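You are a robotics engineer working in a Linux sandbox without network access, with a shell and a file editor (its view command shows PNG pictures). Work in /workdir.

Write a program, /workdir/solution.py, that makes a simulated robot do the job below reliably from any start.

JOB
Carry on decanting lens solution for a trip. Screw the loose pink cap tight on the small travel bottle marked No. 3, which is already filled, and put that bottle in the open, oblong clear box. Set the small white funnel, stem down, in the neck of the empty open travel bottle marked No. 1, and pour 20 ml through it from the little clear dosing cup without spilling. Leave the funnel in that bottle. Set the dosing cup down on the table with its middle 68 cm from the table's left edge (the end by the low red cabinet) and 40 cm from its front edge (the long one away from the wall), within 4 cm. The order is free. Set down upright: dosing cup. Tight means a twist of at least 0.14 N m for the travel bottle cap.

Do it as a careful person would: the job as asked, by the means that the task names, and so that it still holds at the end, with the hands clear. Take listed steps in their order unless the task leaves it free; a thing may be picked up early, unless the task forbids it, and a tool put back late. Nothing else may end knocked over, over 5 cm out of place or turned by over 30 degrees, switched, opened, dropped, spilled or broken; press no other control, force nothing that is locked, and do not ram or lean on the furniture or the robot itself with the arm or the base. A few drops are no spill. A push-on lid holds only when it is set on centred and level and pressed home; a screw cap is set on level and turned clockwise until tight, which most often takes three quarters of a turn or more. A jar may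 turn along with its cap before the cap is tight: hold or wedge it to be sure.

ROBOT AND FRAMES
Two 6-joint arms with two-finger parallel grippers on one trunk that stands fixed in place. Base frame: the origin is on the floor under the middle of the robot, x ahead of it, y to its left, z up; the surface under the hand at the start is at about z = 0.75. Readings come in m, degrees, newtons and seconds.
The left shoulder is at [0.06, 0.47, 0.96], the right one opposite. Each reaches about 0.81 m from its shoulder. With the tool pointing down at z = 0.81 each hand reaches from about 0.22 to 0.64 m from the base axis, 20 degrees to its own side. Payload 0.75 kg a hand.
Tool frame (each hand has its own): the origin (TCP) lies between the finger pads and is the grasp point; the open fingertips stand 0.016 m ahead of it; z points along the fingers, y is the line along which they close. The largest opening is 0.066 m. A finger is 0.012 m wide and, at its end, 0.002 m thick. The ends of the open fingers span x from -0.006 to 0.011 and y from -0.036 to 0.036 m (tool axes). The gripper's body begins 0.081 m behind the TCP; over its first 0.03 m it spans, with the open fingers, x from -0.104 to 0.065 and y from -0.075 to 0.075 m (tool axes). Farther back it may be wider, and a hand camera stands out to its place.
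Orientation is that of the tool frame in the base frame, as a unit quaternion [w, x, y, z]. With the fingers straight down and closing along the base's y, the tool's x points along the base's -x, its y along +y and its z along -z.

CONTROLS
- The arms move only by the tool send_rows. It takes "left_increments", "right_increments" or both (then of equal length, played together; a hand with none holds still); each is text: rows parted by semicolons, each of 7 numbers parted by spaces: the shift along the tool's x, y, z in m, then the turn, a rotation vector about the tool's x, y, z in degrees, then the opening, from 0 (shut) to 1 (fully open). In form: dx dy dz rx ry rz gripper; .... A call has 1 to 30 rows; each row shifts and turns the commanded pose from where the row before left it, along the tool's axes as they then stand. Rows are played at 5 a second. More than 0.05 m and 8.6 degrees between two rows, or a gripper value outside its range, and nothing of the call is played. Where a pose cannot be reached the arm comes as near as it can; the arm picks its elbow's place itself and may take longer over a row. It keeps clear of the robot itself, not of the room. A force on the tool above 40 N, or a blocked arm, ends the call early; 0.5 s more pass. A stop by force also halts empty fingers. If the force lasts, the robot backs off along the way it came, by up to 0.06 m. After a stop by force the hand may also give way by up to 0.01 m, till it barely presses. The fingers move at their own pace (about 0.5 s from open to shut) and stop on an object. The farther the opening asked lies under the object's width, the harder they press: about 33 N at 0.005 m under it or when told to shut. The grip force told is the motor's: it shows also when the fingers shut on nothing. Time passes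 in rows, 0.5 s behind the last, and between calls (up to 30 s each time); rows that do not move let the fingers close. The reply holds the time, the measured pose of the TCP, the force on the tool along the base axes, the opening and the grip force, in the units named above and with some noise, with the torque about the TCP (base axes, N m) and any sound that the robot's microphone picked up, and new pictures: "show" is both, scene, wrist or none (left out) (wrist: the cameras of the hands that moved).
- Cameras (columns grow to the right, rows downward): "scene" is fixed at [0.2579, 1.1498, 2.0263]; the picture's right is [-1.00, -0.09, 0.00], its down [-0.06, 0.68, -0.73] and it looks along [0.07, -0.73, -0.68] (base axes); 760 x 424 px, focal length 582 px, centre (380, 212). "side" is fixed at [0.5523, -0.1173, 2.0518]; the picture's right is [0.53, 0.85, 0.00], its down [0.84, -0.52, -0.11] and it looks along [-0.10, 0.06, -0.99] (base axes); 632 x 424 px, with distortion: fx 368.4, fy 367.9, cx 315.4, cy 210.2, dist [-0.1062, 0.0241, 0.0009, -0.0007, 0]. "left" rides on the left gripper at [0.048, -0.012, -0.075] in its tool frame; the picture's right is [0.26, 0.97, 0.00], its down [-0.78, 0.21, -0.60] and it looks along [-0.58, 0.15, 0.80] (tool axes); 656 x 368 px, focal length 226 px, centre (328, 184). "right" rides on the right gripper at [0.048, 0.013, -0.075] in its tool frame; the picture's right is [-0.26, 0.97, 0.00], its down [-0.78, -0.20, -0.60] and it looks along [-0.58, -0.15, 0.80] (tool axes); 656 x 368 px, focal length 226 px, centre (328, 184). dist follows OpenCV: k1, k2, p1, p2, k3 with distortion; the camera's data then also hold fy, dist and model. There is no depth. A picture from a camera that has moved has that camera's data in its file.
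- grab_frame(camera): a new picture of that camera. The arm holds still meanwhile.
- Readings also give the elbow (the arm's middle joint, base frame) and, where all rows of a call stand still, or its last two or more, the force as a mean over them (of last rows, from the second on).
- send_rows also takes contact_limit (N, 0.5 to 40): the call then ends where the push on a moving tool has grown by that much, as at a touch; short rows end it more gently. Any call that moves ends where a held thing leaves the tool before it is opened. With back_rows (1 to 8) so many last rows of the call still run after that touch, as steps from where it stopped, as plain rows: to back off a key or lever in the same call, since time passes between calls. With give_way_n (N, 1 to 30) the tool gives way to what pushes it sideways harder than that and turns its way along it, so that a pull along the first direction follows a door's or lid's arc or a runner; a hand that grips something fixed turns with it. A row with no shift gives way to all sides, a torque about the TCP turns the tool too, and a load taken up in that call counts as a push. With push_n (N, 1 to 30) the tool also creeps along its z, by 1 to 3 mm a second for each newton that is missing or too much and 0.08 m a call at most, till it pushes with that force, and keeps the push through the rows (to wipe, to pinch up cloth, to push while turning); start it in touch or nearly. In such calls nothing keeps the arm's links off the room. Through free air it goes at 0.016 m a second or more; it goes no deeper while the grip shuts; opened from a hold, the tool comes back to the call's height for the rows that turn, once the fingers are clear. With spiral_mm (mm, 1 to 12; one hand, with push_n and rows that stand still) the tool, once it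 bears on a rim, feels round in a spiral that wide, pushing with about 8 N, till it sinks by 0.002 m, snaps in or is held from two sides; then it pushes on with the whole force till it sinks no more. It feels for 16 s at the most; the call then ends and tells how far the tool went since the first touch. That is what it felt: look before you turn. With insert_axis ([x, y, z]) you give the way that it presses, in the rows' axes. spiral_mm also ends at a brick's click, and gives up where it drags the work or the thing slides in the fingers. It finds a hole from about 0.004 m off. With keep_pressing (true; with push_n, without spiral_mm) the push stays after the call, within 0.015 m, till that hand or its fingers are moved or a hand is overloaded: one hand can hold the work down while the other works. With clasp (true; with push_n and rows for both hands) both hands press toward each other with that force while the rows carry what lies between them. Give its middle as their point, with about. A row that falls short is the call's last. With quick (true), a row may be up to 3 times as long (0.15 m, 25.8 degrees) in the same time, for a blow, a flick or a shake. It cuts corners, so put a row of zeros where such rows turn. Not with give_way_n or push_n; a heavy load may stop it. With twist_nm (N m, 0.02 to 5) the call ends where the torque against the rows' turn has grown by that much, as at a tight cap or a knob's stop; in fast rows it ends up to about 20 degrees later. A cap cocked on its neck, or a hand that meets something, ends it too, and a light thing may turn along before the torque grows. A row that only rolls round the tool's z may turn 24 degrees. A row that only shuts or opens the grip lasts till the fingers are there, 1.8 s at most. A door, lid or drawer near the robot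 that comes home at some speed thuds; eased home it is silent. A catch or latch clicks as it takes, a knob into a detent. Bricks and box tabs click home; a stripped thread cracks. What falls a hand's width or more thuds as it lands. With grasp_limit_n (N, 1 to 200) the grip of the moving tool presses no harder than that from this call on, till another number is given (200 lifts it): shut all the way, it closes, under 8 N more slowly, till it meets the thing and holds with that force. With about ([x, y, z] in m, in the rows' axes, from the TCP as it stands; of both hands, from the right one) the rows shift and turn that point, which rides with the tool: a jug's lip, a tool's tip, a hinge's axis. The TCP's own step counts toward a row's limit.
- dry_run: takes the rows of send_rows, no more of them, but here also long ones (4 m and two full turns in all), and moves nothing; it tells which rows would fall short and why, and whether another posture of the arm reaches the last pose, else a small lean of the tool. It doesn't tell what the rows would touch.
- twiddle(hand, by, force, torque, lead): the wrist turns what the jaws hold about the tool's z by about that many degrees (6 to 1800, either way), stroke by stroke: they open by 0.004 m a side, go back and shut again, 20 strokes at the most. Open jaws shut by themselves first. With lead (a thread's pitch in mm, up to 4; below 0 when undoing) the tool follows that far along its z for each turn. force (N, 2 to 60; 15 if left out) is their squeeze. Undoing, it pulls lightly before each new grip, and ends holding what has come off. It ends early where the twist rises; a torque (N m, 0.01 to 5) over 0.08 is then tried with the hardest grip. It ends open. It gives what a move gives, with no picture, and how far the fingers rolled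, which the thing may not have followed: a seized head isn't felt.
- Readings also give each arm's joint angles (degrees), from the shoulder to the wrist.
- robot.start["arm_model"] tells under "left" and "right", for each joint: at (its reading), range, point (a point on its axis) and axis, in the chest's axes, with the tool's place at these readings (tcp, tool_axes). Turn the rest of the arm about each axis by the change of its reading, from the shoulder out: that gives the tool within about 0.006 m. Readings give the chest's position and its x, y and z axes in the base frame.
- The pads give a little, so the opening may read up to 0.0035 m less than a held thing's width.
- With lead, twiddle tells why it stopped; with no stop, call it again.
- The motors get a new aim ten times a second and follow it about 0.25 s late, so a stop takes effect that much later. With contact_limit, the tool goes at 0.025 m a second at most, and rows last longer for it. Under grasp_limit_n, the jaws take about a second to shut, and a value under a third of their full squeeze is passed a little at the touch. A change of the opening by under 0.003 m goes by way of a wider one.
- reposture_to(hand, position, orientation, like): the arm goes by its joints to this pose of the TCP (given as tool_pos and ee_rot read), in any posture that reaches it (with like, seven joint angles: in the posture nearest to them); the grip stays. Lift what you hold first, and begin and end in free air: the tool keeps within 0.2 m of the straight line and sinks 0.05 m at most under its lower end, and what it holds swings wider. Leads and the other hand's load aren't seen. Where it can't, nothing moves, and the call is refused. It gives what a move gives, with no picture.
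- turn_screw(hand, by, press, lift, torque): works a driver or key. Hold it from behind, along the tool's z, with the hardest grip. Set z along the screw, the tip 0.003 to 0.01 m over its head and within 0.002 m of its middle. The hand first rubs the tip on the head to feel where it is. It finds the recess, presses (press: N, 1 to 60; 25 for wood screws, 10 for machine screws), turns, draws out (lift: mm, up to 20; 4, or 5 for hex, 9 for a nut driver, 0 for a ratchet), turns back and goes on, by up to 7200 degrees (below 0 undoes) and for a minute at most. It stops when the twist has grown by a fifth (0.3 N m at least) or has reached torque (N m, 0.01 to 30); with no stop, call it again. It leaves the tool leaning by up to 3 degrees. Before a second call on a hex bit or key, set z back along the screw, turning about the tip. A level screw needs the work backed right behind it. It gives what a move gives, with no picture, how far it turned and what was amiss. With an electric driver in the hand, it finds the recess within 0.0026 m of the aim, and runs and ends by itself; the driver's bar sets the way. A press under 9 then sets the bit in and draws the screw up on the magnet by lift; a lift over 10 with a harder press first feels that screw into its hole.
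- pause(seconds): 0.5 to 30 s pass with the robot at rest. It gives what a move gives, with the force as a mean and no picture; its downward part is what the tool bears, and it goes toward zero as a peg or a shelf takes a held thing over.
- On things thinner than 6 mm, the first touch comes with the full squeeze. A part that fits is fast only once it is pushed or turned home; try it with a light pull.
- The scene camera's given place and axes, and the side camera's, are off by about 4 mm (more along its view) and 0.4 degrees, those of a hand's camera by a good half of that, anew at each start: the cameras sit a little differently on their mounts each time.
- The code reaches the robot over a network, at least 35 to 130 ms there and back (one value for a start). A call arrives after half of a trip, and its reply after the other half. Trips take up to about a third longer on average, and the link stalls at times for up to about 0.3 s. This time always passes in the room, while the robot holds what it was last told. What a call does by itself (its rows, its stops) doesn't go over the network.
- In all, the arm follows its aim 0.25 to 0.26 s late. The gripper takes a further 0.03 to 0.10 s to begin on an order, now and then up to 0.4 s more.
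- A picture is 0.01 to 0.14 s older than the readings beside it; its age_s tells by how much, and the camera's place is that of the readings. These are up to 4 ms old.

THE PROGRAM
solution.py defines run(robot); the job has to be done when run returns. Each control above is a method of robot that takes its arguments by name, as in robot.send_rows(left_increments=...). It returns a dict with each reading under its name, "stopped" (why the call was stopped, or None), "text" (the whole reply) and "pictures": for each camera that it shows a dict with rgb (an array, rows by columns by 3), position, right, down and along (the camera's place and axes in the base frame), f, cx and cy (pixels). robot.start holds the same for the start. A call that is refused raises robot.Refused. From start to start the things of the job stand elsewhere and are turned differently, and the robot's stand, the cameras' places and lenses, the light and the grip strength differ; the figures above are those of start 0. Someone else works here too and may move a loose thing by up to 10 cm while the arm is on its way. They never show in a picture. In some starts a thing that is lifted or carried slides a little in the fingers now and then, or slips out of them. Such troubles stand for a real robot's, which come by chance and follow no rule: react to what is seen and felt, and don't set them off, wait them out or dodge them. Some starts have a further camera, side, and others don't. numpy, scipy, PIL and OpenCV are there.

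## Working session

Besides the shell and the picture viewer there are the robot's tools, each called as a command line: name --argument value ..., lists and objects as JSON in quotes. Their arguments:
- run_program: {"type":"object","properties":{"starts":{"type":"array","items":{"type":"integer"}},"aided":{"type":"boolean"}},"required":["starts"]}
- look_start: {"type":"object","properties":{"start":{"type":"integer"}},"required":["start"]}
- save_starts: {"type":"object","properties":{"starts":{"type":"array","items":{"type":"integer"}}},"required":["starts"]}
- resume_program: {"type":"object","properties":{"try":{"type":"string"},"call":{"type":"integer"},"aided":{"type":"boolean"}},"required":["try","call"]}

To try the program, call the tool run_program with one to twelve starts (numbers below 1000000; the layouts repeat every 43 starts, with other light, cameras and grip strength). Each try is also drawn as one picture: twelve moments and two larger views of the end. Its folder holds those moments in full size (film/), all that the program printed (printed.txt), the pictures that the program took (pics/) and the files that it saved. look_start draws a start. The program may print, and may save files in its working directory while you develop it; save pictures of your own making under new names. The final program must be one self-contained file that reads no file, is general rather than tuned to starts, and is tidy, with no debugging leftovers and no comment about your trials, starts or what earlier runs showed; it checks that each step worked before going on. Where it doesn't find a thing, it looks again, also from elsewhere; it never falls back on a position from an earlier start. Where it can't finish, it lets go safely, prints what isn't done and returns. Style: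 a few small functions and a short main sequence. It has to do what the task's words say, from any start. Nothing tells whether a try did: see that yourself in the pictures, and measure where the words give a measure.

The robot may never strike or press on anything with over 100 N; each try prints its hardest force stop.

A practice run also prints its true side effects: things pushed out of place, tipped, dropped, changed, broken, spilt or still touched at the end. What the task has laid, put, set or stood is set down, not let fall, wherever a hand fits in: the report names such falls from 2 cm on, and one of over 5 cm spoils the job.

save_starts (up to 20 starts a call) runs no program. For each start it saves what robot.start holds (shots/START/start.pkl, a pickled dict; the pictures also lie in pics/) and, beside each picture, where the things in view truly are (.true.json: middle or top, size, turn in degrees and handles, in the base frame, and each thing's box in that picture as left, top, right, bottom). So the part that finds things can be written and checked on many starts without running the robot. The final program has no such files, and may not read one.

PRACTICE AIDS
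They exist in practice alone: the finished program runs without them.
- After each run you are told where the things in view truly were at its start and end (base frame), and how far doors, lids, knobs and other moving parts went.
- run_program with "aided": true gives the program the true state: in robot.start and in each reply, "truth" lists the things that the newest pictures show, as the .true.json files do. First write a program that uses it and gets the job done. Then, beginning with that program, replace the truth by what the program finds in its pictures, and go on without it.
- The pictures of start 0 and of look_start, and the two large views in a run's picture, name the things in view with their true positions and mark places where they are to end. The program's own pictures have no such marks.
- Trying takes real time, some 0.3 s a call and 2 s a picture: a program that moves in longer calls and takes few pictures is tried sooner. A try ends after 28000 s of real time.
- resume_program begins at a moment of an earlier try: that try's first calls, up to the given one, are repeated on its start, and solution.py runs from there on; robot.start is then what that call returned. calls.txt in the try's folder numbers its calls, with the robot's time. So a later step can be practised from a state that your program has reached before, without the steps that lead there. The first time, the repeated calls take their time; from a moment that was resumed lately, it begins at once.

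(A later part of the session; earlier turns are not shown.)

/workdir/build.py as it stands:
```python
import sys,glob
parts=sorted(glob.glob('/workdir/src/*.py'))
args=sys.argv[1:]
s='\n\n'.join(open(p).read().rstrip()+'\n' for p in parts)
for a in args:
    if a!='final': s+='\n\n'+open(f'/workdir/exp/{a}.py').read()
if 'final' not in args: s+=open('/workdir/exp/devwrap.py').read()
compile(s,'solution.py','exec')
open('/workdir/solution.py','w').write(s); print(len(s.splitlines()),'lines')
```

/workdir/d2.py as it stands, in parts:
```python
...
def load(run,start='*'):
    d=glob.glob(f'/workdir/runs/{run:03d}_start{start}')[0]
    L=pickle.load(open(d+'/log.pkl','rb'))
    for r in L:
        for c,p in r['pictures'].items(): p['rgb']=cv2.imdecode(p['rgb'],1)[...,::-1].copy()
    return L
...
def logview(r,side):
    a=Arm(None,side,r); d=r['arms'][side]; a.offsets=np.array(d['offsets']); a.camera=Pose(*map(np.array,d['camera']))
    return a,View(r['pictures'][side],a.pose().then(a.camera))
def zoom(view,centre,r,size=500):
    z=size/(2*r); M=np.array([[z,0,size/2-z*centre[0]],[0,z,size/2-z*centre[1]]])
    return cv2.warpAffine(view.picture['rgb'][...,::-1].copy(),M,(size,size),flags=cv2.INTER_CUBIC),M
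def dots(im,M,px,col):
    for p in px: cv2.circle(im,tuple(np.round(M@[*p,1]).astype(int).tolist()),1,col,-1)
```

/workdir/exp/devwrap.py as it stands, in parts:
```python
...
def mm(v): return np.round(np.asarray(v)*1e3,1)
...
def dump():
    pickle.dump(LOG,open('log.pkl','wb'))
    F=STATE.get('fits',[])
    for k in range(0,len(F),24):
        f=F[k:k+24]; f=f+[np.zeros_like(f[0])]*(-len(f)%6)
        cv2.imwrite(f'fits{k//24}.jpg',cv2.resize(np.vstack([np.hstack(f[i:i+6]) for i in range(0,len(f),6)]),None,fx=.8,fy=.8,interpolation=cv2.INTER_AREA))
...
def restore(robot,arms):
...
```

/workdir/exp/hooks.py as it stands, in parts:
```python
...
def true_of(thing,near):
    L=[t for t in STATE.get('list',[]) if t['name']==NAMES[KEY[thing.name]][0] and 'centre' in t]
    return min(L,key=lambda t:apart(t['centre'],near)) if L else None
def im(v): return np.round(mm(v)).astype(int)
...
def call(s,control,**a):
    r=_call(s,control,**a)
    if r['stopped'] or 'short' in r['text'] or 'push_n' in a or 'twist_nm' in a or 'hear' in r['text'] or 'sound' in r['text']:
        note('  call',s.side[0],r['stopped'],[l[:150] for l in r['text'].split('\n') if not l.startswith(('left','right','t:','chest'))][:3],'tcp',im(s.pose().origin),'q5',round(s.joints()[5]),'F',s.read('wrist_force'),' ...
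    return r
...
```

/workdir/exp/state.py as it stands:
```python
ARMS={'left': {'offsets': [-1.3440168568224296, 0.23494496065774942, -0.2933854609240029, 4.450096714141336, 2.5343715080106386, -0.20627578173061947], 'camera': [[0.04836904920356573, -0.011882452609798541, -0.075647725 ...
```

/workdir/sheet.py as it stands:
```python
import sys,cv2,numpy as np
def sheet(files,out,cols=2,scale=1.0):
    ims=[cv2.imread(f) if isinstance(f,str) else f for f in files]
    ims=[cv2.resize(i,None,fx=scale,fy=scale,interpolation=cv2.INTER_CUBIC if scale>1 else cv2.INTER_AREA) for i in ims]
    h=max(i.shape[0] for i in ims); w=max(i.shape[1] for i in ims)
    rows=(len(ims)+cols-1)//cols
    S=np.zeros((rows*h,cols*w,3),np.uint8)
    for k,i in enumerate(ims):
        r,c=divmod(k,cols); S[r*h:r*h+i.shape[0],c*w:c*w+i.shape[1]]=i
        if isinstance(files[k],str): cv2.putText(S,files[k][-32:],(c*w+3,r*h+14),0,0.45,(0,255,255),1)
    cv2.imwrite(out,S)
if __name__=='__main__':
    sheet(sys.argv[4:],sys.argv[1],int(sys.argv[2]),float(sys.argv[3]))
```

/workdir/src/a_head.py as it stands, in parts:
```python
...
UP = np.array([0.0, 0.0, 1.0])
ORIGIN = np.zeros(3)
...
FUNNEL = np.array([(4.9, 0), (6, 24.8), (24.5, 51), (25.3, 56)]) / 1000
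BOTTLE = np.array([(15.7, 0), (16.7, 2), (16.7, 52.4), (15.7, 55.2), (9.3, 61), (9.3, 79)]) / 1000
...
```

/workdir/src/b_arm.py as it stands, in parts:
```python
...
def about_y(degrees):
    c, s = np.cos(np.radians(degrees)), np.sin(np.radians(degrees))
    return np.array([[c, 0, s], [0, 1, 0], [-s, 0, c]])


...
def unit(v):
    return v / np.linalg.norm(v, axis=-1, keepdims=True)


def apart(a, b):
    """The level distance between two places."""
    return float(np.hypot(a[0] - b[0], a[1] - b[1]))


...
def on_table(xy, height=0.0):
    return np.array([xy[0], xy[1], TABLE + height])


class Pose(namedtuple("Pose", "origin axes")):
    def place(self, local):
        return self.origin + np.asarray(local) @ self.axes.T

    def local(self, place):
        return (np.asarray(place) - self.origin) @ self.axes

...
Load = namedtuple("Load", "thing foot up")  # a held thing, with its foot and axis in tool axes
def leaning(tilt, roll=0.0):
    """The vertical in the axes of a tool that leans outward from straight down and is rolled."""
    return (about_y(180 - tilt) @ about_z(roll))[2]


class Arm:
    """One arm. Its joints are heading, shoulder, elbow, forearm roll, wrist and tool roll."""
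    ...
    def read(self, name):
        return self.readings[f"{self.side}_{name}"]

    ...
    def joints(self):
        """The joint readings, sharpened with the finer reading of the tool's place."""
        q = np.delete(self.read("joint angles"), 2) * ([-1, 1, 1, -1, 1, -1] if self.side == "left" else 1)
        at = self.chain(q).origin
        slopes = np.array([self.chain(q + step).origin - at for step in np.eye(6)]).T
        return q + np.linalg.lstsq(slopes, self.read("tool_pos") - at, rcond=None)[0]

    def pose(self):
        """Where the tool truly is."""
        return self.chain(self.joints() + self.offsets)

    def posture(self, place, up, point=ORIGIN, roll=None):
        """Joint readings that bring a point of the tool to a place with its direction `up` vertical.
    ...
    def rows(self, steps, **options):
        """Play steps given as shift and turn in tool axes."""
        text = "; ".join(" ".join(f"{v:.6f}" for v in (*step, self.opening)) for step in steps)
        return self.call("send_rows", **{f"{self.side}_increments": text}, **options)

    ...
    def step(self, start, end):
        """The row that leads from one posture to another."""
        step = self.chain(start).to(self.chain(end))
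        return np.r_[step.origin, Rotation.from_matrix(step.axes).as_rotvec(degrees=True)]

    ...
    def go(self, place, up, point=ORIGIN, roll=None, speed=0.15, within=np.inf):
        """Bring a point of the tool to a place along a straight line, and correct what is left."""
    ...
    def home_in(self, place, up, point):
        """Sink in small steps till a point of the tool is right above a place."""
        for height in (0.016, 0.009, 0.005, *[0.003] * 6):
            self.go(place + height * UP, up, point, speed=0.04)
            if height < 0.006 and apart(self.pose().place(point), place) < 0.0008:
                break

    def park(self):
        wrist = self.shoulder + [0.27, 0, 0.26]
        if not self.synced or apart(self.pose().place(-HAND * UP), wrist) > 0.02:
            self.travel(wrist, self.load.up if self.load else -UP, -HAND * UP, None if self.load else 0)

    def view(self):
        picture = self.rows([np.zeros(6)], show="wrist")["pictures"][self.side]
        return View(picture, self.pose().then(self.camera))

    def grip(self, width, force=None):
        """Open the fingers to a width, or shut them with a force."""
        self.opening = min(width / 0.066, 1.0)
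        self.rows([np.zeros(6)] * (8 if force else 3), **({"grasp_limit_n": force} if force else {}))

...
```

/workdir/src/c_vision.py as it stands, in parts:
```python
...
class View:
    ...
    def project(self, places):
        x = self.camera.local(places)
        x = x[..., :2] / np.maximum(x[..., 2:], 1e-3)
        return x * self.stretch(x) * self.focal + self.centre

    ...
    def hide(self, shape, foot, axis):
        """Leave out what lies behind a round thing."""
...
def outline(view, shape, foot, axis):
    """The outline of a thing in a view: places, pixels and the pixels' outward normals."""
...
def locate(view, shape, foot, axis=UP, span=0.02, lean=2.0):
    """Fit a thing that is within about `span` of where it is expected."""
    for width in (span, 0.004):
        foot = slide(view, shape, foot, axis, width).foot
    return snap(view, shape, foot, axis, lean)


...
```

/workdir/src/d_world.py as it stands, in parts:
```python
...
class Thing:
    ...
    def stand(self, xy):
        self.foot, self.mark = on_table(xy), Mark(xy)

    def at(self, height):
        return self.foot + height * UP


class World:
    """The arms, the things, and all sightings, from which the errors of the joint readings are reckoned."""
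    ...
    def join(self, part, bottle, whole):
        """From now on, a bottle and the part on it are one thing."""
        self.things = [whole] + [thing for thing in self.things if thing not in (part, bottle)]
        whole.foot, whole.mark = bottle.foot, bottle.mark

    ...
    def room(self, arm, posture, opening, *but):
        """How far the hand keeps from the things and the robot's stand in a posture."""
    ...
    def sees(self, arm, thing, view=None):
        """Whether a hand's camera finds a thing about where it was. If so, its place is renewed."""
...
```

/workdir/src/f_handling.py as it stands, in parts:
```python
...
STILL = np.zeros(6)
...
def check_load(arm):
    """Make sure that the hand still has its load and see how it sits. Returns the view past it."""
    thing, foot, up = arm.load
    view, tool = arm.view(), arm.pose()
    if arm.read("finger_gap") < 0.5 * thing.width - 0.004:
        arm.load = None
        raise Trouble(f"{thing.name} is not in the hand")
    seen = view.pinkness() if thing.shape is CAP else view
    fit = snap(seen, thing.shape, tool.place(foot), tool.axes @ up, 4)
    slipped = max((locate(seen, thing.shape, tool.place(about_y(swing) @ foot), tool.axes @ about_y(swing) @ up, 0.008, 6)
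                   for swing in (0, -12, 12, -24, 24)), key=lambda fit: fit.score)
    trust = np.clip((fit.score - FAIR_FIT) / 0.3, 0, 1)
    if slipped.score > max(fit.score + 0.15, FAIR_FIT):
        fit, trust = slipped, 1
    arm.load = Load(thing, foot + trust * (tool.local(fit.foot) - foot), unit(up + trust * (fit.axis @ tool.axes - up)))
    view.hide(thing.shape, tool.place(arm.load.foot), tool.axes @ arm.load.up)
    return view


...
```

```bash
cd /workdir; cat > exp/e12.py <<'E'
def run(robot):
    w=restore(robot,ARMS); w.calibrate=lambda:None; arm=w.right; STATE['step']='x'
    arm.synced=True; up=unit(arm.pose().axes[2]); arm.up=up; arm.load=Load(w.funnel,np.array([29.9,-0.4,46.2])/1e3,up)
    b=w.empty; b.stand((0.357,-0.042)); arm.grip(0,25)
    for k in range(2): w.sees(arm,b,check_load(arm))
    print('load',mm(arm.load.foot),arm.read('finger_gap'))
    out=unit((b.foot-arm.shoulder)*[1,1,0]); side=np.cross(UP,out)
    def tr():
        f=true_of(w.funnel,b.foot); t=true_of(b,b.foot); d=np.subtract(f['centre'],t['centre'])-0.028*arm.pose().axes@arm.load.up
        e=arm.pose().place(arm.load.foot)-b.foot
        return mm([e@out,e@side,e[2]]),im([d@out,d@side,d[2]+0.04]),f['tilt'],t['tilt']
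    for dx,dy in OFFS:
        _,tip,up=arm.load; o=(dx*out+dy*side)/1e3
        arm.home_in(b.at(0.08)+o,up,tip); arm.view()
        print((dx,dy),*tr(),end=' | ')
        arm.go(b.at(0.07)+o,up,tip,speed=0.02)
        check_load(arm); print(*tr(),'slid',im(arm.load.foot-tip),arm.read('wrist_force')[2])
        arm.go(b.at(0.1)+o,up,tip,speed=0.04); w.sees(arm,b,check_load(arm))
OFFS=[(-1,0),(-2,0),(0,0),(-3,0),(1,0),(-1,1),(-1,-1),(-1,2),(-1,-2),(-4,0),(2,0),(-1,3),(-1,-3),(-1,0)]
E
python3 build.py common hooks state e12
```

```text
1227 lines
```

resume_program --try "020_start0" --call 161 --aided true

```text
start 0: the program ran to its end; ended at 639 s after 153 calls; force stops 0; side effects: funnel is still touched; picture: runs/023_start0/film.png
truly, at the start (base frame, m): travel bottle middle [0.542, 0.259, 0.79], turned 51.0 degrees; travel box middle [0.586, -0.027, 0.78], turned 80.0 degrees; small funnel middle [0.454, 0.057, 0.778], turned 42.0 degrees; travel bottle middle [0.365, -0.044, 0.79], turned 59.0 degrees; dosing cup middle [0.443, -0.332, 0.771], turned -110.0 degrees; table top [0.615, -0.02, 0.75], turned -90.0 degrees; travel bottle cap middle [0.33, 0.19, 0.761], turned -90.0 degrees
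truly, at the end (base frame, m): travel bottle middle [0.59, -0.025, 0.794], turned -162.0 degrees; travel box middle [0.586, -0.027, 0.78], turned 80.0 degrees; small funnel middle [0.361, -0.058, 0.875], turned 43.0 degrees; travel bottle middle [0.362, -0.057, 0.79], turned 60.0 degrees; dosing cup middle [0.443, -0.332, 0.771], turned -110.0 degrees; table top [0.615, -0.02, 0.75], turned -90.0 degrees; travel bottle cap middle [0.59, -0.025, 0.827], turned -120.0 degrees
load [29.9 -0.3 46.5] 0.0457
(-1, 0) [-1.9 -0.4 81. ] [-1 -1 81] 0 0 | [-4.1 -1.2 72.9] [-2 -1 73] 9 5 slid [ 4  0 -3] 5.7
(-2, 0) [-2.8 -0.3 85.2] [-2  0 85] 0 0 | [-1.4 -0.4 70.3] [ 0 -2 72] 6 4 slid [0 0 0] 7.2
(0, 0) [ 0.3  0.4 83.5] [ 3  3 82] 1 0 | [ 4.7  0.6 80.7] [ 7  0 79] 2 1 slid [0 0 0] 9.5
(-3, 0) [-2.5 -0.4 82.9] [ 0  0 83] 1 0 | [ 0.  -0.3 80.2] [ 1 -4 80] 2 1 slid [0 0 0] 9.9
(1, 0) [ 0.8 -0.3 83.5] [ 4  1 83] 0 0 | [ 6.9  2.2 80.3] [ 8  1 80] 1 1 slid [0 0 0] 12.2
(-1, 1) [-0.9  1.3 83.1] [ 1  2 82] 0 0 | [ 2.   3.  80.6] [ 4  1 79] 1 1 slid [0 0 0] 9.6
(-1, -1) [-2.  -0.3 81.3] [ 0  1 80] 0 0 | [ 3.8  0.3 80.3] [ 5 -1 80] 2 1 slid [0 0 0] 11.1
(-1, 2) [-1.5  2.3 82.2] [ 1  3 82] 0 0 | [ 5.2  1.  80.2] [ 6 -1 80] 2 1 slid [0 0 0] 12.2
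(-1, -2) [-1.  -2.2 81.4] [ 2 -4 80] 0 0 | [ 2.9 -2.  80.7] [ 4 -5 80] 2 1 slid [0 0 0] 10.5
(-4, 0) [-4.5  0.3 84.5] [-2  2 83] 0 0 | [ 1.6  1.6 80.4] [ 4  1 80] 2 1 slid [0 0 0] 13.8
(2, 0) [ 2.  -0.4 83.3] [ 4  1 82] 0 0 | [ 5.9  1.  80.3] [ 9 -1 80] 2 0 slid [0 0 0] 8.7
(-1, 3) [-1.8  3.2 82.1] [ 0  3 81] 1 0 | [ 3.2  4.  80.3] [ 3  3 80] 1 1 slid [0 0 0] 13.1
(-1, -3) [ 0.2 -5.4 84.6] [ 2 -4 83] 1 0 | [ 3.4 -2.7 79.7] [ 5 -4 79] 1 1 slid [0 0 0] 10.2
(-1, 0) [-1.3 -0.3 83.3] [ 1  0 82] 0 0 | [ 2.7  0.3 80.3] [ 4 -3 79] 2 1 slid [0 0 0] 9.8
```

```bash
cd /workdir; cat > q3.py <<'E'
from d2 import *
L=load(23,0)
def tr(r,name,near): return min([t for t in r['truth'] if t['name']==name],key=lambda t:apart(t['centre'],near))
foot=np.array([29.9,-0.3,46.5])/1e3; up=None; ims=[]
for i,r in enumerate(L):
    if 'right' not in r['pictures'] or i==0: continue
    a,v=logview(r,'right'); tool=a.pose()
    if up is None: up=unit(tool.axes[2])
    fits=[locate(v,FUNNEL,tool.place(about_y(p)@foot),tool.axes@about_y(p)@up,0.004,6) for p in (0,-8,8)]
    f=max(fits,key=lambda f:f.score); foot,up=tool.local(f.foot),f.axis@tool.axes
    v.hide(FUNNEL,f.foot,f.axis)
    F,B=tr(r,'small funnel',tool.origin),tr(r,'travel bottle',tool.origin)
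    guess=np.array(B['centre'])-[0.008,-0.002,0.04]
    b=locate(v,BOTTLE,guess,span=0.006,lean=0.5)
    out=unit((b.foot-a.shoulder)*[1,1,0]); side=np.cross(UP,out); M=np.array([out,side,UP])
    top=b.foot+0.079*b.axis
    d=np.subtract(F['centre'],B['centre'])-0.028*f.axis-0.0395*b.axis
    if B['tilt']==0 and d[2]>0.0005:
        print(i,'f %.2f b %.2f'%(f.score,b.score),'foot',mm(foot),'est',mm(M@(f.foot-top)),'true',mm(M@d),'diff',mm(M@(f.foot-top-d)),'b-true',mm(M@(b.foot-B['centre']+0.04*UP)))
        if len(ims)<8 and d[2]<0.008:
            im,T=zoom(v,v.project(top)+[0,-10],60,450); dots(im,T,outline(v,FUNNEL,f.foot,f.axis)[1],(0,255,0)); dots(im,T,outline(v,BOTTLE,b.foot,b.axis)[1],(255,0,255)); ims.append(im)
cv2.imwrite('v/a.jpg',np.vstack([np.hstack(ims[:3]),np.hstack(ims[3:6])]))
E
python3 q3.py
```

```text
2 f 0.78 b 0.64 foot [29.9 -0.3 46.5] est [ 2.5  0.6 18.7] true [ 2.3  0.2 19.5] diff [ 0.3  0.3 -0.8] b-true [-3.5  7.8  0.8]
3 f 0.77 b 0.62 foot [29.9 -0.3 46.5] est [ 2.2  0.6 18.8] true [ 2.2  0.2 18.5] diff [-0.1  0.4  0.3] b-true [-3.3  7.7  0.4]
8 f 0.63 b 0.70 foot [29.6 -0.3 46.8] est [-0.  -0.9  1. ] true [-0.7 -0.8  1.5] diff [ 0.7 -0.1 -0.5] b-true [-4.3  7.9  0.8]
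12 f 0.75 b 0.49 foot [34.5  0.2 41. ] est [-4.1  1.1 20.1] true [-4.4  0.9 19.8] diff [0.2 0.2 0.3] b-true [-3.9  7.8  0.5]
16 f 0.50 b 0.43 foot [34.5  0.2 41.2] est [-1.8 -0.3  5.7] true [-2.2 -0.5  5.5] diff [0.4 0.1 0.2] b-true [-4.3  7.7  0.5]
20 f 0.64 b 0.40 foot [38.5 -0.2 35.7] est [ 1.6  1.1 21.7] true [ 3.   0.7 19.7] diff [-1.5  0.4  1.9] b-true [-2.1  8.1 -0.9]
30 f 0.37 b 0.34 foot [38.5 -0.2 36. ] est [2.6 3.2 2.7] true [2.7 2.9 2.5] diff [-0.1  0.2  0.2] b-true [-4.3  5.2  1.1]
34 f 0.49 b 0.39 foot [38.5 -0.2 35.9] est [-0.8  2.7 20.1] true [ 0.9  1.8 18.5] diff [-1.7  0.9  1.6] b-true [-2.4  6.2 -0.4]
41 f 0.38 b 0.34 foot [38.4 -0.3 35.2] est [-1.   0.6  3.9] true [ 0.4 -0.4  3.5] diff [-1.4  1.   0.4] b-true [-4.3  5.   0.2]
45 f 0.50 b 0.43 foot [38.5 -0.2 34.6] est [-6.1  1.5 21.5] true [-3.3  1.1 19.5] diff [-2.8  0.4  2. ] b-true [-2.9  6.9 -0.5]
49 f 0.38 b 0.31 foot [38.4 -0.2 35.5] est [3.3 2.  4. ] true [3.7 1.4 3.5] diff [-0.4  0.5  0.5] b-true [-5.1  4.4 -0.1]
53 f 0.50 b 0.41 foot [38.6 -0.2 34.6] est [ 0.5  2.3 18.6] true [ 3.6  1.5 16.5] diff [-3.1  0.8  2.1] b-true [-3.   6.3 -0.8]
61 f 0.38 b 0.35 foot [38.5 -0.3 35.9] est [1.1 2.4 2.3] true [1.  2.  2.5] diff [ 0.2  0.4 -0.2] b-true [-4.4  5.1  0.7]
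65 f 0.49 b 0.40 foot [38.5 -0.2 35.4] est [-1.5  0.5 20.3] true [ 1.  -0.3 18.5] diff [-2.5  0.8  1.8] b-true [-2.6  7.1 -0.8]
70 f 0.39 b 0.35 foot [38.4 -0.2 35.2] est [-1.2  1.8  2.3] true [0.1 1.2 0.5] diff [-1.3  0.6  1.8] b-true [-3.6  4.8 -0.3]
74 f 0.50 b 0.39 foot [38.5 -0.2 35.2] est [-0.8 -0.8 19.7] true [ 1.9 -1.2 17.5] diff [-2.7  0.4  2.2] b-true [-1.8  6.9 -0.7]
80 f 0.38 b 0.34 foot [38.5 -0.2 34.4] est [-0.4  4.1  3.7] true [1.6 3.1 2.5] diff [-2.   0.9  1.2] b-true [-3.7  5.1 -0.2]
84 f 0.50 b 0.41 foot [38.5 -0.2 34.8] est [-2.8  5.2 19.7] true [ 0.4  4.  17.5] diff [-3.2  1.2  2.2] b-true [-2.3  5.7 -0.7]
91 f 0.40 b 0.33 foot [38.5 -0.3 34.6] est [ 0.4 -3.1  1. ] true [ 1.8 -4.   0.5] diff [-1.3  0.9  0.5] b-true [-4.1  6.6  1.4]
95 f 0.51 b 0.40 foot [38.6 -0.3 34.6] est [-3.4 -2.4 18.3] true [-0.8 -3.  16.5] diff [-2.7  0.6  1.8] b-true [-2.3  7.6 -0.7]
99 f 0.38 b 0.36 foot [38.6 -0.3 35.5] est [-3.1  2.7  4.6] true [-2.1  2.3  3.5] diff [-1.   0.4  1.1] b-true [-3.5  5.   0.2]
103 f 0.47 b 0.39 foot [38.5 -0.3 35.1] est [-6.4  1.4 18.9] true [-4.4  0.6 16.5] diff [-2.   0.8  2.4] b-true [-2.5  7.3 -0.6]
111 f 0.38 b 0.32 foot [38.5 -0.3 34.7] est [2.6 2.1 3.9] true [3.9 1.3 2.5] diff [-1.3  0.8  1.4] b-true [-3.4  4.7  0.3]
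113 f 0.37 b 0.29 foot [38.5 -0.3 35.1] est [5.9 0.1 1.7] true [ 8.4 -0.7  0.5] diff [-2.5  0.8  1.2] b-true [-2.5  8.1  0.2]
115 f 0.49 b 0.40 foot [38.6 -0.3 35.1] est [ 1.3  1.1 17. ] true [ 3.4  1.4 15.5] diff [-2.  -0.3  1.5] b-true [-2.8  7.4 -0.6]
121 f 0.37 b 0.34 foot [38.5 -0.3 34.7] est [-1.2  3.6  3.2] true [0.1 3.3 1.5] diff [-1.3  0.4  1.7] b-true [-3.6  6.9 -0.3]
125 f 0.50 b 0.41 foot [39.  -0.4 34.6] est [-4.5  3.3 18.9] true [-2.6  2.9 17.5] diff [-1.8  0.4  1.4] b-true [-3.4  7.8  0.2]
135 f 0.40 b 0.30 foot [39.  -0.4 34.6] est [ 0.4 -3.9  4.3] true [ 1.3 -4.1  3.5] diff [-0.9  0.2  0.8] b-true [-3.7  6.2  1.3]
139 f 0.50 b 0.41 foot [39.1 -0.4 34.6] est [-4.2 -0.9 19.8] true [-2.1 -1.4 17.5] diff [-2.1  0.5  2.3] b-true [-2.3  7.  -0.8]
149 f 0.39 b 0.33 foot [38.9 -0.3 33. ] est [-2.2 -0.1  5.1] true [ 2.1 -0.5  2.5] diff [-4.3  0.4  2.6] b-true [-2.7  6.9 -0. ]
153 f 0.48 b 0.40 foot [39.  -0.3 34.4] est [-4.3  0.6 19.3] true [-1.8  0.1 17.5] diff [-2.5  0.4  1.8] b-true [-2.   6.7 -0.9]
```

View /workdir/v/a.jpg

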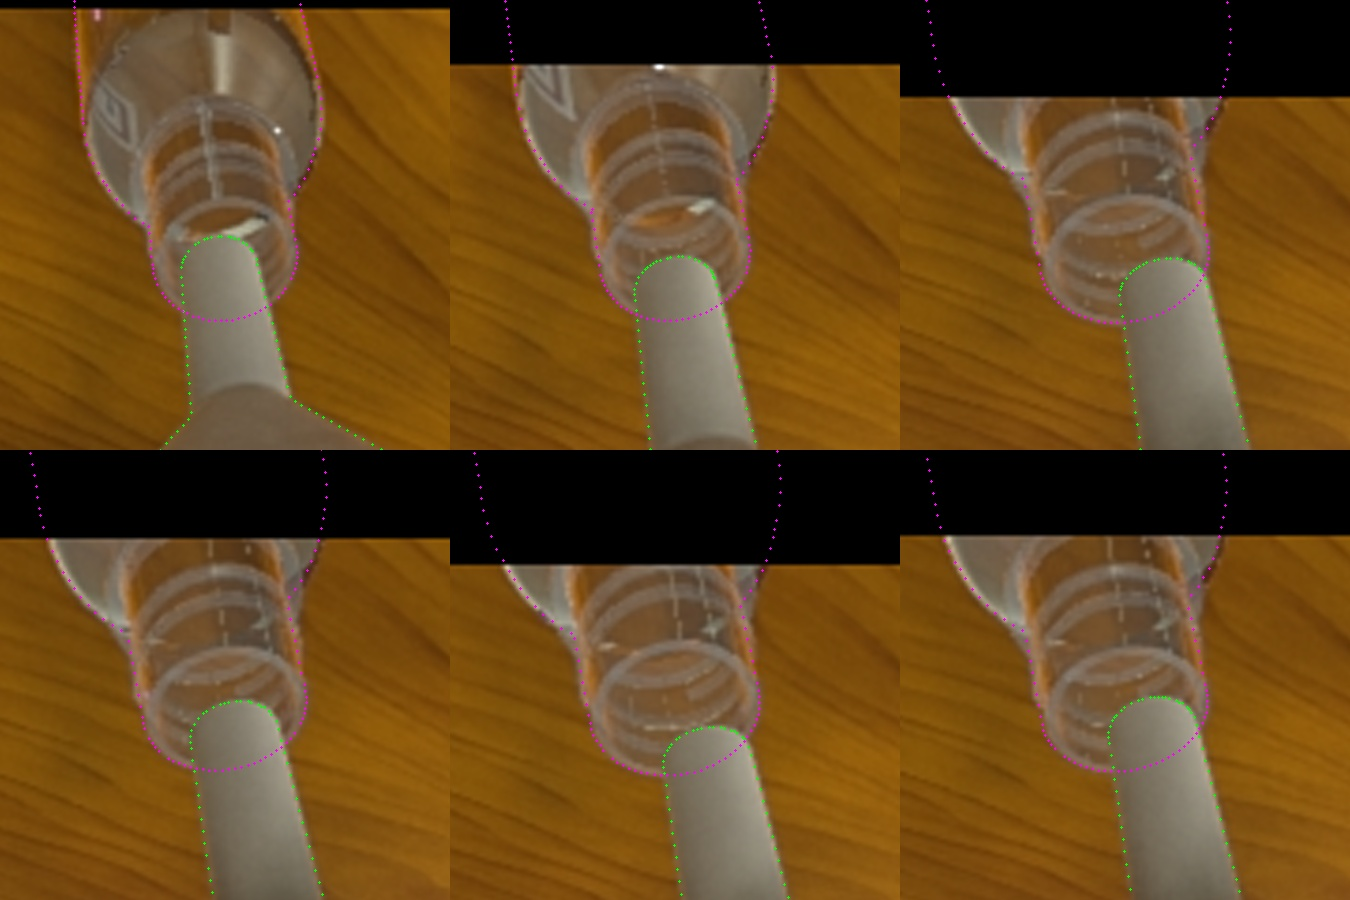

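```bash
cd /workdir; cat > q4.py <<'E'
from d2 import *
L=load(23,0)
prev=None
for i,r in enumerate(L[:21]):
    if 'arms' not in r: continue
    a=Arm(None,'right',dict(r,pictures=L[2]['pictures'])); a.offsets=np.array(r['arms']['right']['offsets'])
    q=a.joints(); aim=np.array(r['arms']['right']['aim']); tip=a.pose().place([0.03,0,0.0465])
    out=unit((tip-a.shoulder)*[1,1,0]) if prev is None else out
    M=np.array([out,np.cross(UP,out),UP])
    if prev: print(i,len(r['args'].get('right_increments','').split(';')),'daim',np.round(aim-prev[1],2)[:5],'dq',np.round(q-prev[0],2)[:5],'lag',np.round(aim-q,2)[:5],'dtip',mm(M@(tip-prev[2])),r['right_wrist_force'])
    prev=q,aim,tip
print(q)
E
python3 q4.py
```

```text
2 1 daim [0. 0. 0. 0. 0.] dq [ 0.01  0.    0.05  0.   -0.07] lag [-0.06  0.25  0.12  0.11 -0.5 ] dtip [-0.   0.1 -0.2] [-0.4, -1.9, 4.3]
3 1 daim [0. 0. 0. 0. 0.] dq [0.   0.02 0.02 0.   0.01] lag [-0.06  0.23  0.1   0.11 -0.51] dtip [-0.2  0.  -0.3] [-0.2, -1.8, 3.9]
4 4 daim [-0.14 -2.07  0.88  0.   -0.67] dq [ 0.01  0.    0.86  0.3  -0.82] lag [-0.21 -1.84  0.13 -0.19 -0.35] dtip [-2.4  0.4 -4. ] [9.8, 15.8, -2.6]
5 5 daim [-0.14  2.02  0.49  0.   -0.99] dq [-0.15 -0.03  0.74 -0.59 -1.07] lag [-0.2   0.21 -0.12  0.4  -0.26] dtip [-0.6 -2.3 -2.4] [-0.9, -2.8, 2.1]
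6 3 daim [ 0.01  0.86  0.01  0.   -0.6 ] dq [-0.    0.62  0.07 -0.2  -0.52] lag [-0.2   0.46 -0.18  0.6  -0.34] dtip [ 0.3 -0.4 -5.1] [-0.3, -0.7, 5.2]
7 3 daim [ 0.01  0.44  0.29  0.   -0.37] dq [-0.    0.59  0.17  0.7  -0.46] lag [-0.18  0.31 -0.06 -0.1  -0.25] dtip [-0.6  1.  -5.6] [-0.1, 0.6, 3.7]
8 1 daim [0. 0. 0. 0. 0.] dq [-0.   -0.01  0.05 -0.   -0.02] lag [-0.18  0.32 -0.11 -0.1  -0.23] dtip [-0.2 -0.1 -0.2] [-1.6, -0.6, 4.8]
9 6 daim [ 0.02  1.21  0.74  0.   -2.04] dq [-0.03  0.54  0.33 -0.01 -2.09] lag [-0.13  0.99  0.31 -0.1  -0.18] dtip [ 4.8 -0.3 -3.1] [1.5, 4.2, 11.3]
10 1 daim [0. 0. 0. 0. 0.] dq [-0.02  0.56  0.18  0.1  -0.1 ] lag [-0.1   0.43  0.12 -0.19 -0.07] dtip [-2.2  0.  -6. ] [0.3, 2.2, 5.7]
11 11 daim [ 0.25 -4.91 -2.62  0.    5.26] dq [ 0.22 -2.62 -1.69 -0.3   5.11] lag [-0.08 -1.86 -0.81  0.1   0.07] dtip [-3.   1.6 25. ] [0.9, -0.8, -9.8]
12 1 daim [0. 0. 0. 0. 0.] dq [ 0.   -0.03 -0.02  0.   -0.02] lag [-0.08 -1.83 -0.79  0.1   0.1 ] dtip [0.3 0.  0.5] [1.3, -0.1, -10.2]
13 17 daim [ -0.14  -2.32   8.72   0.   -13.69] dq [ -0.15  -2.22   7.92   0.31 -13.19] lag [-0.08 -1.93  0.01 -0.2  -0.4 ] dtip [ 2.  -1.1 -3.9] [7.7, 12.7, -4.2]
14 5 daim [ 0.    2.36  0.4   0.   -1.28] dq [-0.03  0.07  0.41  0.1  -1.39] lag [-0.04  0.36 -0.   -0.3  -0.28] dtip [ 2.2 -0.3 -0.1] [-0.8, 0.2, 5.3]
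15 3 daim [ 0.04  1.06  0.22  0.   -0.58] dq [ 0.    0.9   0.33  0.   -0.63] lag [-0.01  0.51 -0.12 -0.3  -0.22] dtip [-1.8 -0.1 -8.9] [0.8, 2.2, 7.7]
16 1 daim [0. 0. 0. 0. 0.] dq [-0.    0.01  0.03 -0.    0.01] lag [-0.    0.51 -0.15 -0.3  -0.24] dtip [-0.3 -0.  -0.3] [0.8, 1.7, 6.9]
17 8 daim [ 0.04  1.92  0.72  0.   -2.49] dq [ 0.    1.91  0.57 -0.2  -2.72] lag [ 0.04  0.52  0.   -0.1  -0.01] dtip [  1.5  -0.2 -14.7] [0.6, 1.1, 7.5]
18 1 daim [0. 0. 0. 0. 0.] dq [0.   0.02 0.   0.1  0.  ] lag [ 0.03  0.5   0.   -0.2  -0.01] dtip [-0.1  0.2 -0.2] [0.9, -0.4, 7.2]
19 12 daim [ 0.03 -5.55 -2.33  0.    5.43] dq [ 0.13 -3.12 -1.81  0.1   5.6 ] lag [-0.06 -1.94 -0.52 -0.3  -0.19] dtip [-1.2  1.4 27.2] [-0.2, 0.1, -10.4]
20 1 daim [0. 0. 0. 0. 0.] dq [ 0.   -0.03 -0.03  0.   -0.01] lag [-0.06 -1.9  -0.49 -0.3  -0.17] dtip [0.3 0.  0.5] [0.5, 1.1, -9.6]
[ 55.0352  17.0299 107.7826   0.3035  15.199   -2.    ]
```

```bash
cd /workdir; cat > exp/e12.py <<'E'
def run(robot):
    w=restore(robot,ARMS); w.calibrate=lambda:None; arm=w.right; STATE['step']='x'
    arm.synced=True; up=unit(arm.pose().axes[2]); arm.up=up; arm.load=Load(w.funnel,np.array([29.9,-0.4,46.2])/1e3,up)
    b=w.empty; b.stand((0.357,-0.042)); arm.grip(0,200)
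    for k in range(2): w.sees(arm,b,check_load(arm))
    print('load',mm(arm.load.foot),arm.read('finger_gap'))
    out=unit((b.foot-arm.shoulder)*[1,1,0]); side=np.cross(UP,out)
    def tr():
        f=true_of(w.funnel,b.foot); t=true_of(b,b.foot); d=np.subtract(f['centre'],t['centre'])-0.028*arm.pose().axes@arm.load.up
        e=arm.pose().place(arm.load.foot)-b.foot
        return im([e@out,e@side,e[2]]),im([d@out,d@side,d[2]+0.04]),f['tilt'],t['tilt']
    for dx,dy in OFFS:
        _,tip,up=arm.load; o=(dx*out+dy*side)/1e3
        arm.home_in(b.at(0.08)+o,up,tip); arm.view()
        print((dx,dy),*tr(),end=' | '); t0=STATE['t']
        r=arm.rows([STILL]*5,push_n=3,spiral_mm=4,insert_axis=(-up).tolist()); t1=STATE['t']
        check_load(arm); print(*tr(),'slid',im(arm.load.foot-tip),arm.read('wrist_force')[2],'%.0fs'%(t1-t0),r['stopped'],[l[:200] for l in r['text'].split('\n') if not l.startswith(('left','right','t:','chest'))])
        arm.go(b.at(0.1)+o,up,tip,speed=0.04); w.sees(arm,b,check_load(arm))
OFFS=[(0,0),(-2.5,0),(2.5,0),(0,2.5),(0,-2.5),(0,0),(-4,0)]
E
python3 build.py common hooks state e12
```

```text
1227 lines
```

resume_program --try "020_start0" --call 161 --aided true

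```text
start 0: the program ran to its end; ended at 618 s after 78 calls; force stops 0; side effects: funnel is still touched; picture: runs/024_start0/film.png
truly, at the start (base frame, m): travel bottle middle [0.542, 0.259, 0.79], turned 51.0 degrees; travel box middle [0.586, -0.027, 0.78], turned 80.0 degrees; small funnel middle [0.454, 0.057, 0.778], turned 42.0 degrees; travel bottle middle [0.365, -0.044, 0.79], turned 59.0 degrees; dosing cup middle [0.443, -0.332, 0.771], turned -110.0 degrees; table top [0.615, -0.02, 0.75], turned -90.0 degrees; travel bottle cap middle [0.33, 0.19, 0.761], turned -90.0 degrees
truly, at the end (base frame, m): travel bottle middle [0.59, -0.025, 0.794], turned -162.0 degrees; travel box middle [0.586, -0.027, 0.78], turned 80.0 degrees; small funnel middle [0.353, -0.061, 0.871], turned 33.0 degrees; travel bottle middle [0.354, -0.057, 0.79], turned 64.0 degrees; dosing cup middle [0.443, -0.332, 0.771], turned -110.0 degrees; table top [0.615, -0.02, 0.75], turned -90.0 degrees; travel bottle cap middle [0.59, -0.025, 0.827], turned -120.0 degrees
load [29.9 -0.3 46.8] 0.0451
(0, 0) [ 0  1 83] [ 1  0 83] 0 0 | [ 22 -12  76] [ 9 -5 76] 15 12 slid [-17  -6   9] 1.7 13s stopped in row 5 (right hand): it sank and bears again, or is held from two sides; the commanded pose is now the measured one ['the right tool went since the first touch: [0.004, -0.0052, -0.0058]', 'stopped in row 5 (right hand): it sank and bears again, or is held from two sides; the commanded pose is now the measured one']
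(-2.5, 0) [-2  0 82] [-4  0 83] 0 0 | [-11  -1  74] [-6 -1 74] 11 8 slid [ 9  0 -6] 0.0 8s stopped in row 5 (right hand): it sank and bears again, or is held from two sides; the commanded pose is now the measured one ['the right tool went since the first touch: [0.0017, -0.0039, -0.0069]', 'stopped in row 5 (right hand): it sank and bears again, or is held from two sides; the commanded pose is now the measured one']
(2.5, 0) [ 2  0 85] [ 3  0 86] 0 0 | [ 2  0 78] [ 3  0 80] 1 1 slid [0 0 0] 4.8 18s None ['the right tool went since the first touch: [-0.0014, -0.0016, -0.0004]']
(0, 2.5) [ 0  2 82] [ 0  1 82] 0 0 | [-3  7 80] [ 4  4 80] 3 4 slid [ 4  0 -4] 6.9 19s None ['the right tool went since the first touch: [-0.0053, -0.002, -0.0002]']
(0, -2.5) [ 0 -2 82] [ 0 -2 83] 0 0 | [-2 -5 79] [-1 -5 79] 6 5 slid [ 3  0 -4] 10.8 17s None ['the right tool went since the first touch: [0.0037, -0.0008, -0.0016]']
(0, 0) [ 0  0 83] [ 2  1 83] 1 0 | [-2  0 55] [ 1 -1 55] 1 1 slid [0 0 0] 0.5 5s stopped in row 5 (right hand): it sank and bears again, or is held from two sides; the commanded pose is now the measured one ['the right tool went since the first touch: [0.0002, -0.0021, -0.0249]', 'stopped in row 5 (right hand): it sank and bears again, or is held from two sides; the commanded pose is now the measured one']
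(-4, 0) [-4  0 82] [-3 -2 82] 1 0 | [ 0  2 80] [ 2 -2 80] 3 1 slid [0 0 0] 9.4 18s None ['the right tool went since the first touch: [-0.0016, -0.0007, -0.0006]']
```

```bash
cd /workdir; cat > exp/e13.py <<'E'
def run(robot):
    w=restore(robot,ARMS); w.calibrate=lambda:None; arm=w.right; STATE['step']='x'
    arm.synced=True; up=unit(arm.pose().axes[2]); arm.up=up; tip=np.array([29.9,-0.4,46.2])/1e3; arm.load=Load(w.funnel,tip,up)
    base=on_table((0.357,-0.042)); out=unit((base-arm.shoulder)*[1,1,0]); M=np.array([out,np.cross(UP,out),UP]); D=[]
    for tilt in (35,15):
        u=leaning(tilt)
        for mode in ('go','row1','row4','sh'):
            arm.go(base+0.16*UP,u,tip,speed=0.1)
            for h in (0.15,0.143,0.138): arm.go(base+h*UP,u,tip,speed=0.04)
            R=[]
            for k in range(9):
                p0,q0=arm.pose().place(tip),arm.joints()
                if mode=='go': arm.go(p0-0.003*UP,u,tip,speed=0.04)
                else:
                    dq=arm.posture(p0-0.003*UP,u,tip)-arm.posture(p0,u,tip) if mode!='sh' else np.array([0,0.33,0,0,0,0])
                    n=1 if mode=='row1' else 4; aims=[arm.aim+dq*j/n for j in range(n+1)]
                    arm.rows([arm.step(a,b) for a,b in zip(aims,aims[1:])]+[STILL]); arm.aim=aims[-1]
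                R.append(np.r_[mm(M@(arm.pose().place(tip)-p0)),arm.aim-arm.joints()])
            R=np.array(R); D.append(R)
            print(tilt,mode,'q4',round(arm.joints()[4]),'dx',R[:,0],'dy',R[:,1],'dz',R[:,2].mean().round(1),R[:,2].std().round(1),'lag3',R[:,6].round(1))
E
python3 build.py common hooks state e13
```

```text
1228 lines
```

resume_program --try "020_start0" --call 161 --aided true

```text
start 0: the program ran to its end; ended at 562 s after 104 calls; force stops 0; side effects: funnel is still touched; picture: runs/025_start0/film.png
truly, at the start (base frame, m): travel bottle middle [0.542, 0.259, 0.79], turned 51.0 degrees; travel box middle [0.586, -0.027, 0.78], turned 80.0 degrees; small funnel middle [0.454, 0.057, 0.778], turned 42.0 degrees; travel bottle middle [0.365, -0.044, 0.79], turned 59.0 degrees; dosing cup middle [0.443, -0.332, 0.771], turned -110.0 degrees; table top [0.615, -0.02, 0.75], turned -90.0 degrees; travel bottle cap middle [0.33, 0.19, 0.761], turned -90.0 degrees
truly, at the end (base frame, m): travel bottle middle [0.59, -0.025, 0.794], turned -162.0 degrees; travel box middle [0.586, -0.027, 0.78], turned 80.0 degrees; small funnel middle [0.372, -0.04, 0.891], turned 43.0 degrees; travel bottle middle [0.365, -0.044, 0.79], turned 59.0 degrees; dosing cup middle [0.443, -0.332, 0.771], turned -110.0 degrees; table top [0.615, -0.02, 0.75], turned -90.0 degrees; travel bottle cap middle [0.59, -0.025, 0.827], turned -120.0 degrees
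35 go q4 23 dx [ 0.4 -0.2 -0.2  0.3  0.2 -0.3 -0.5 -1.3 -1.3] dy [ 0.   0.2 -0.6 -0.4 -0.4  0.1 -0.4 -0.4 -0.8] dz -3.7 0.9 lag3 [ 0.2  0.2  0.1  0.1 -0.  -0.   0.  -0.2  0. ]
35 row1 q4 24 dx [ 0.5 -0.5 -0.6  0.2  0.  -0.6  0.4  0.2  0. ] dy [-0.1  0.2 -0.2 -0.1 -0.3  0.3 -0.1 -0.3  0.1] dz -3.0 0.5 lag3 [-0.1 -0.2 -0.2 -0.2 -0.2 -0.2 -0.2 -0.4 -0.4]
35 row4 q4 24 dx [-0.5  0.3 -0.   1.  -0.  -0.5  0.1  0.7  0.3] dy [ 0.2  0.2  0.3 -0.1 -0.1  0.2  0.1  0.   0.1] dz -3.1 0.7 lag3 [-0.4 -0.4 -0.3 -0.3 -0.3 -0.3 -0.2 -0.2 -0.3]
35 sh q4 28 dx [-1.1 -0.6 -1.1 -1.3  0.3 -1.6 -0.  -1.2 -0.9] dy [-0.   0.1  0.1 -0.1  0.   0.  -0.2 -0.3  0. ] dz -3.5 1.3 lag3 [-0.5 -0.5 -0.2 -0.3 -0.3 -0.3 -0.3 -0.1 -0.2]
15 go q4 57 dx [-0.4  1.   0.2 -0.8  0.3 -0.6  0.2  0.6  0.8] dy [ 0.6  1.1  0.2  0.8  0.3  0.2  0.4  0.2 -0.4] dz -3.2 0.7 lag3 [-0.2 -0.2 -0.1 -0.1 -0.1 -0.1 -0.1 -0.1 -0.1]
15 row1 q4 57 dx [ 0.7 -0.4  0.7  0.1  0.2  0.4 -1.  -0.2  0.3] dy [ 0.6  0.3  0.1 -0.1  0.  -0.1 -0.1  0.2 -0.1] dz -2.9 0.6 lag3 [0.1 0.1 0.1 0.1 0.1 0.1 0.1 0.1 0.1]
15 row4 q4 58 dx [-0.7  0.8  0.6  0.6 -0.3  0.   0.6 -1.1  0.3] dy [ 0.6 -0.1 -0.3  0.3  0.  -0.4  0.2  0.  -0.3] dz -2.5 0.8 lag3 [0. 0. 0. 0. 0. 0. 0. 0. 0.]
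15 sh q4 62 dx [-0.  -2.1 -0.2 -0.6 -0.   0.  -0.6  0.  -0.1] dy [ 0.1  0.  -0.  -0.1  0.2 -0.1  0.  -0.1 -0.1] dz -2.9 1.2 lag3 [0.1 0.  0.  0.  0.  0.  0.  0.  0. ]
```

```bash
cd /workdir; cat > exp/e14.py <<'E'
def run(robot):
    w=World(robot); arm=w.left; arm.park(); D=[]
    for y in (0.3,0.03):
      for tilt,roll in ((0,0),(0,80),(0,-80),(15,None),(28,None),(42,None),(55,None)):
        for z in (0.021,0.053):
            lo,hi=0.17,0.36; u=leaning(tilt)
            for k in range(6):
                x=(lo+hi)/2; qs=[arm.aim]+[arm.posture(on_table((x,y),h),u,ORIGIN,roll) for h in (0.2,z)]
                if any(q is None for q in qs): lo=x; continue
                r=robot.dry_run(left_increments='; '.join(' '.join(f'{v:.6f}' for v in (*arm.step(a,b),1)) for a,b in zip(qs,qs[1:])))
                if 'short' in r['text']: lo=x; txt=r['text']
                else: hi=x
            q=arm.posture(on_table((hi,y),z),u,ORIGIN,roll)
            D.append((y,tilt,roll,z,hi,q)); print(y,tilt,roll,z,'%.3f'%hi,'room %.0f'%(1e3*w.room(arm,q,0.066)),end=' | ')
      print()
    print(txt[:400]); pickle.dump(D,open('stand.pkl','wb'))
E
python3 build.py common e14
```

```text
1175 lines
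```

run_program --starts '[3]' --aided true

```text
start 3: the program ran to its end; ended at 22 s after 170 calls; force stops 0; side effects: none; picture: runs/026_start3/film.png
truly, at the start (base frame, m): travel bottle middle [0.452, 0.051, 0.79], turned -172.0 degrees; travel box middle [0.649, -0.05, 0.78], turned 101.0 degrees; small funnel middle [0.248, 0.026, 0.778], turned -94.0 degrees; travel bottle middle [0.36, 0.011, 0.79], turned -171.0 degrees; dosing cup middle [0.388, -0.406, 0.771], turned -37.0 degrees; table top [0.565, -0.07, 0.75], turned -90.0 degrees; travel bottle cap middle [0.28, 0.14, 0.761], turned -90.0 degrees
truly, at the end (base frame, m): travel bottle middle [0.452, 0.051, 0.79], turned -172.0 degrees; travel box middle [0.649, -0.05, 0.78], turned 101.0 degrees; small funnel middle [0.248, 0.026, 0.778], turned -94.0 degrees; travel bottle middle [0.36, 0.011, 0.79], turned -171.0 degrees; dosing cup middle [0.388, -0.406, 0.771], turned -37.0 degrees; table top [0.565, -0.07, 0.75], turned -90.0 degrees; travel bottle cap middle [0.28, 0.14, 0.761], turned -90.0 degrees
0.3 0 0 0.021 0.241 room 11 | 0.3 0 0 0.053 0.232 room 11 | 0.3 0 80 0.021 0.244 room 7 | 0.3 0 80 0.053 0.235 room 10 | 0.3 0 -80 0.021 0.235 room 10 | 0.3 0 -80 0.053 0.223 room 8 | 0.3 15 None 0.021 0.250 room 2 | 0.3 15 None 0.053 0.241 room 11 | 0.3 28 None 0.021 0.265 room -4 | 0.3 28 None 0.053 0.253 room 2 | 0.3 42 None 0.021 0.286 room -9 | 0.3 42 None 0.053 0.274 room 8 | 0.3 55 None 0.021 0.304 room -4 | 0.3 55 None 0.053 0.283 room -10 | 
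0.03 0 0 0.021 0.244 room 4 | 0.03 0 0 0.053 0.238 room 8 | 0.03 0 80 0.021 0.232 room 10 | 0.03 0 80 0.053 0.223 room 12 | 0.03 0 -80 0.021 0.218 room -2 | 0.03 0 -80 0.053 0.206 room 6 | 0.03 15 None 0.021 0.250 room 3 | 0.03 15 None 0.053 0.244 room 9 | 0.03 28 None 0.021 0.268 room 1 | 0.03 28 None 0.053 0.253 room 11 | 0.03 42 None 0.021 0.280 room -3 | 0.03 42 None 0.053 0.256 room 4 | 0.03 55 None 0.021 0.289 room -1 | 0.03 55 None 0.053 0.289 room 3 | 
left hand would fall short: row 1 (row 1: the arm can't take that pose from this posture; short by 0.021 m and 4.0 degrees; another posture of the arm reaches the last pose)
```

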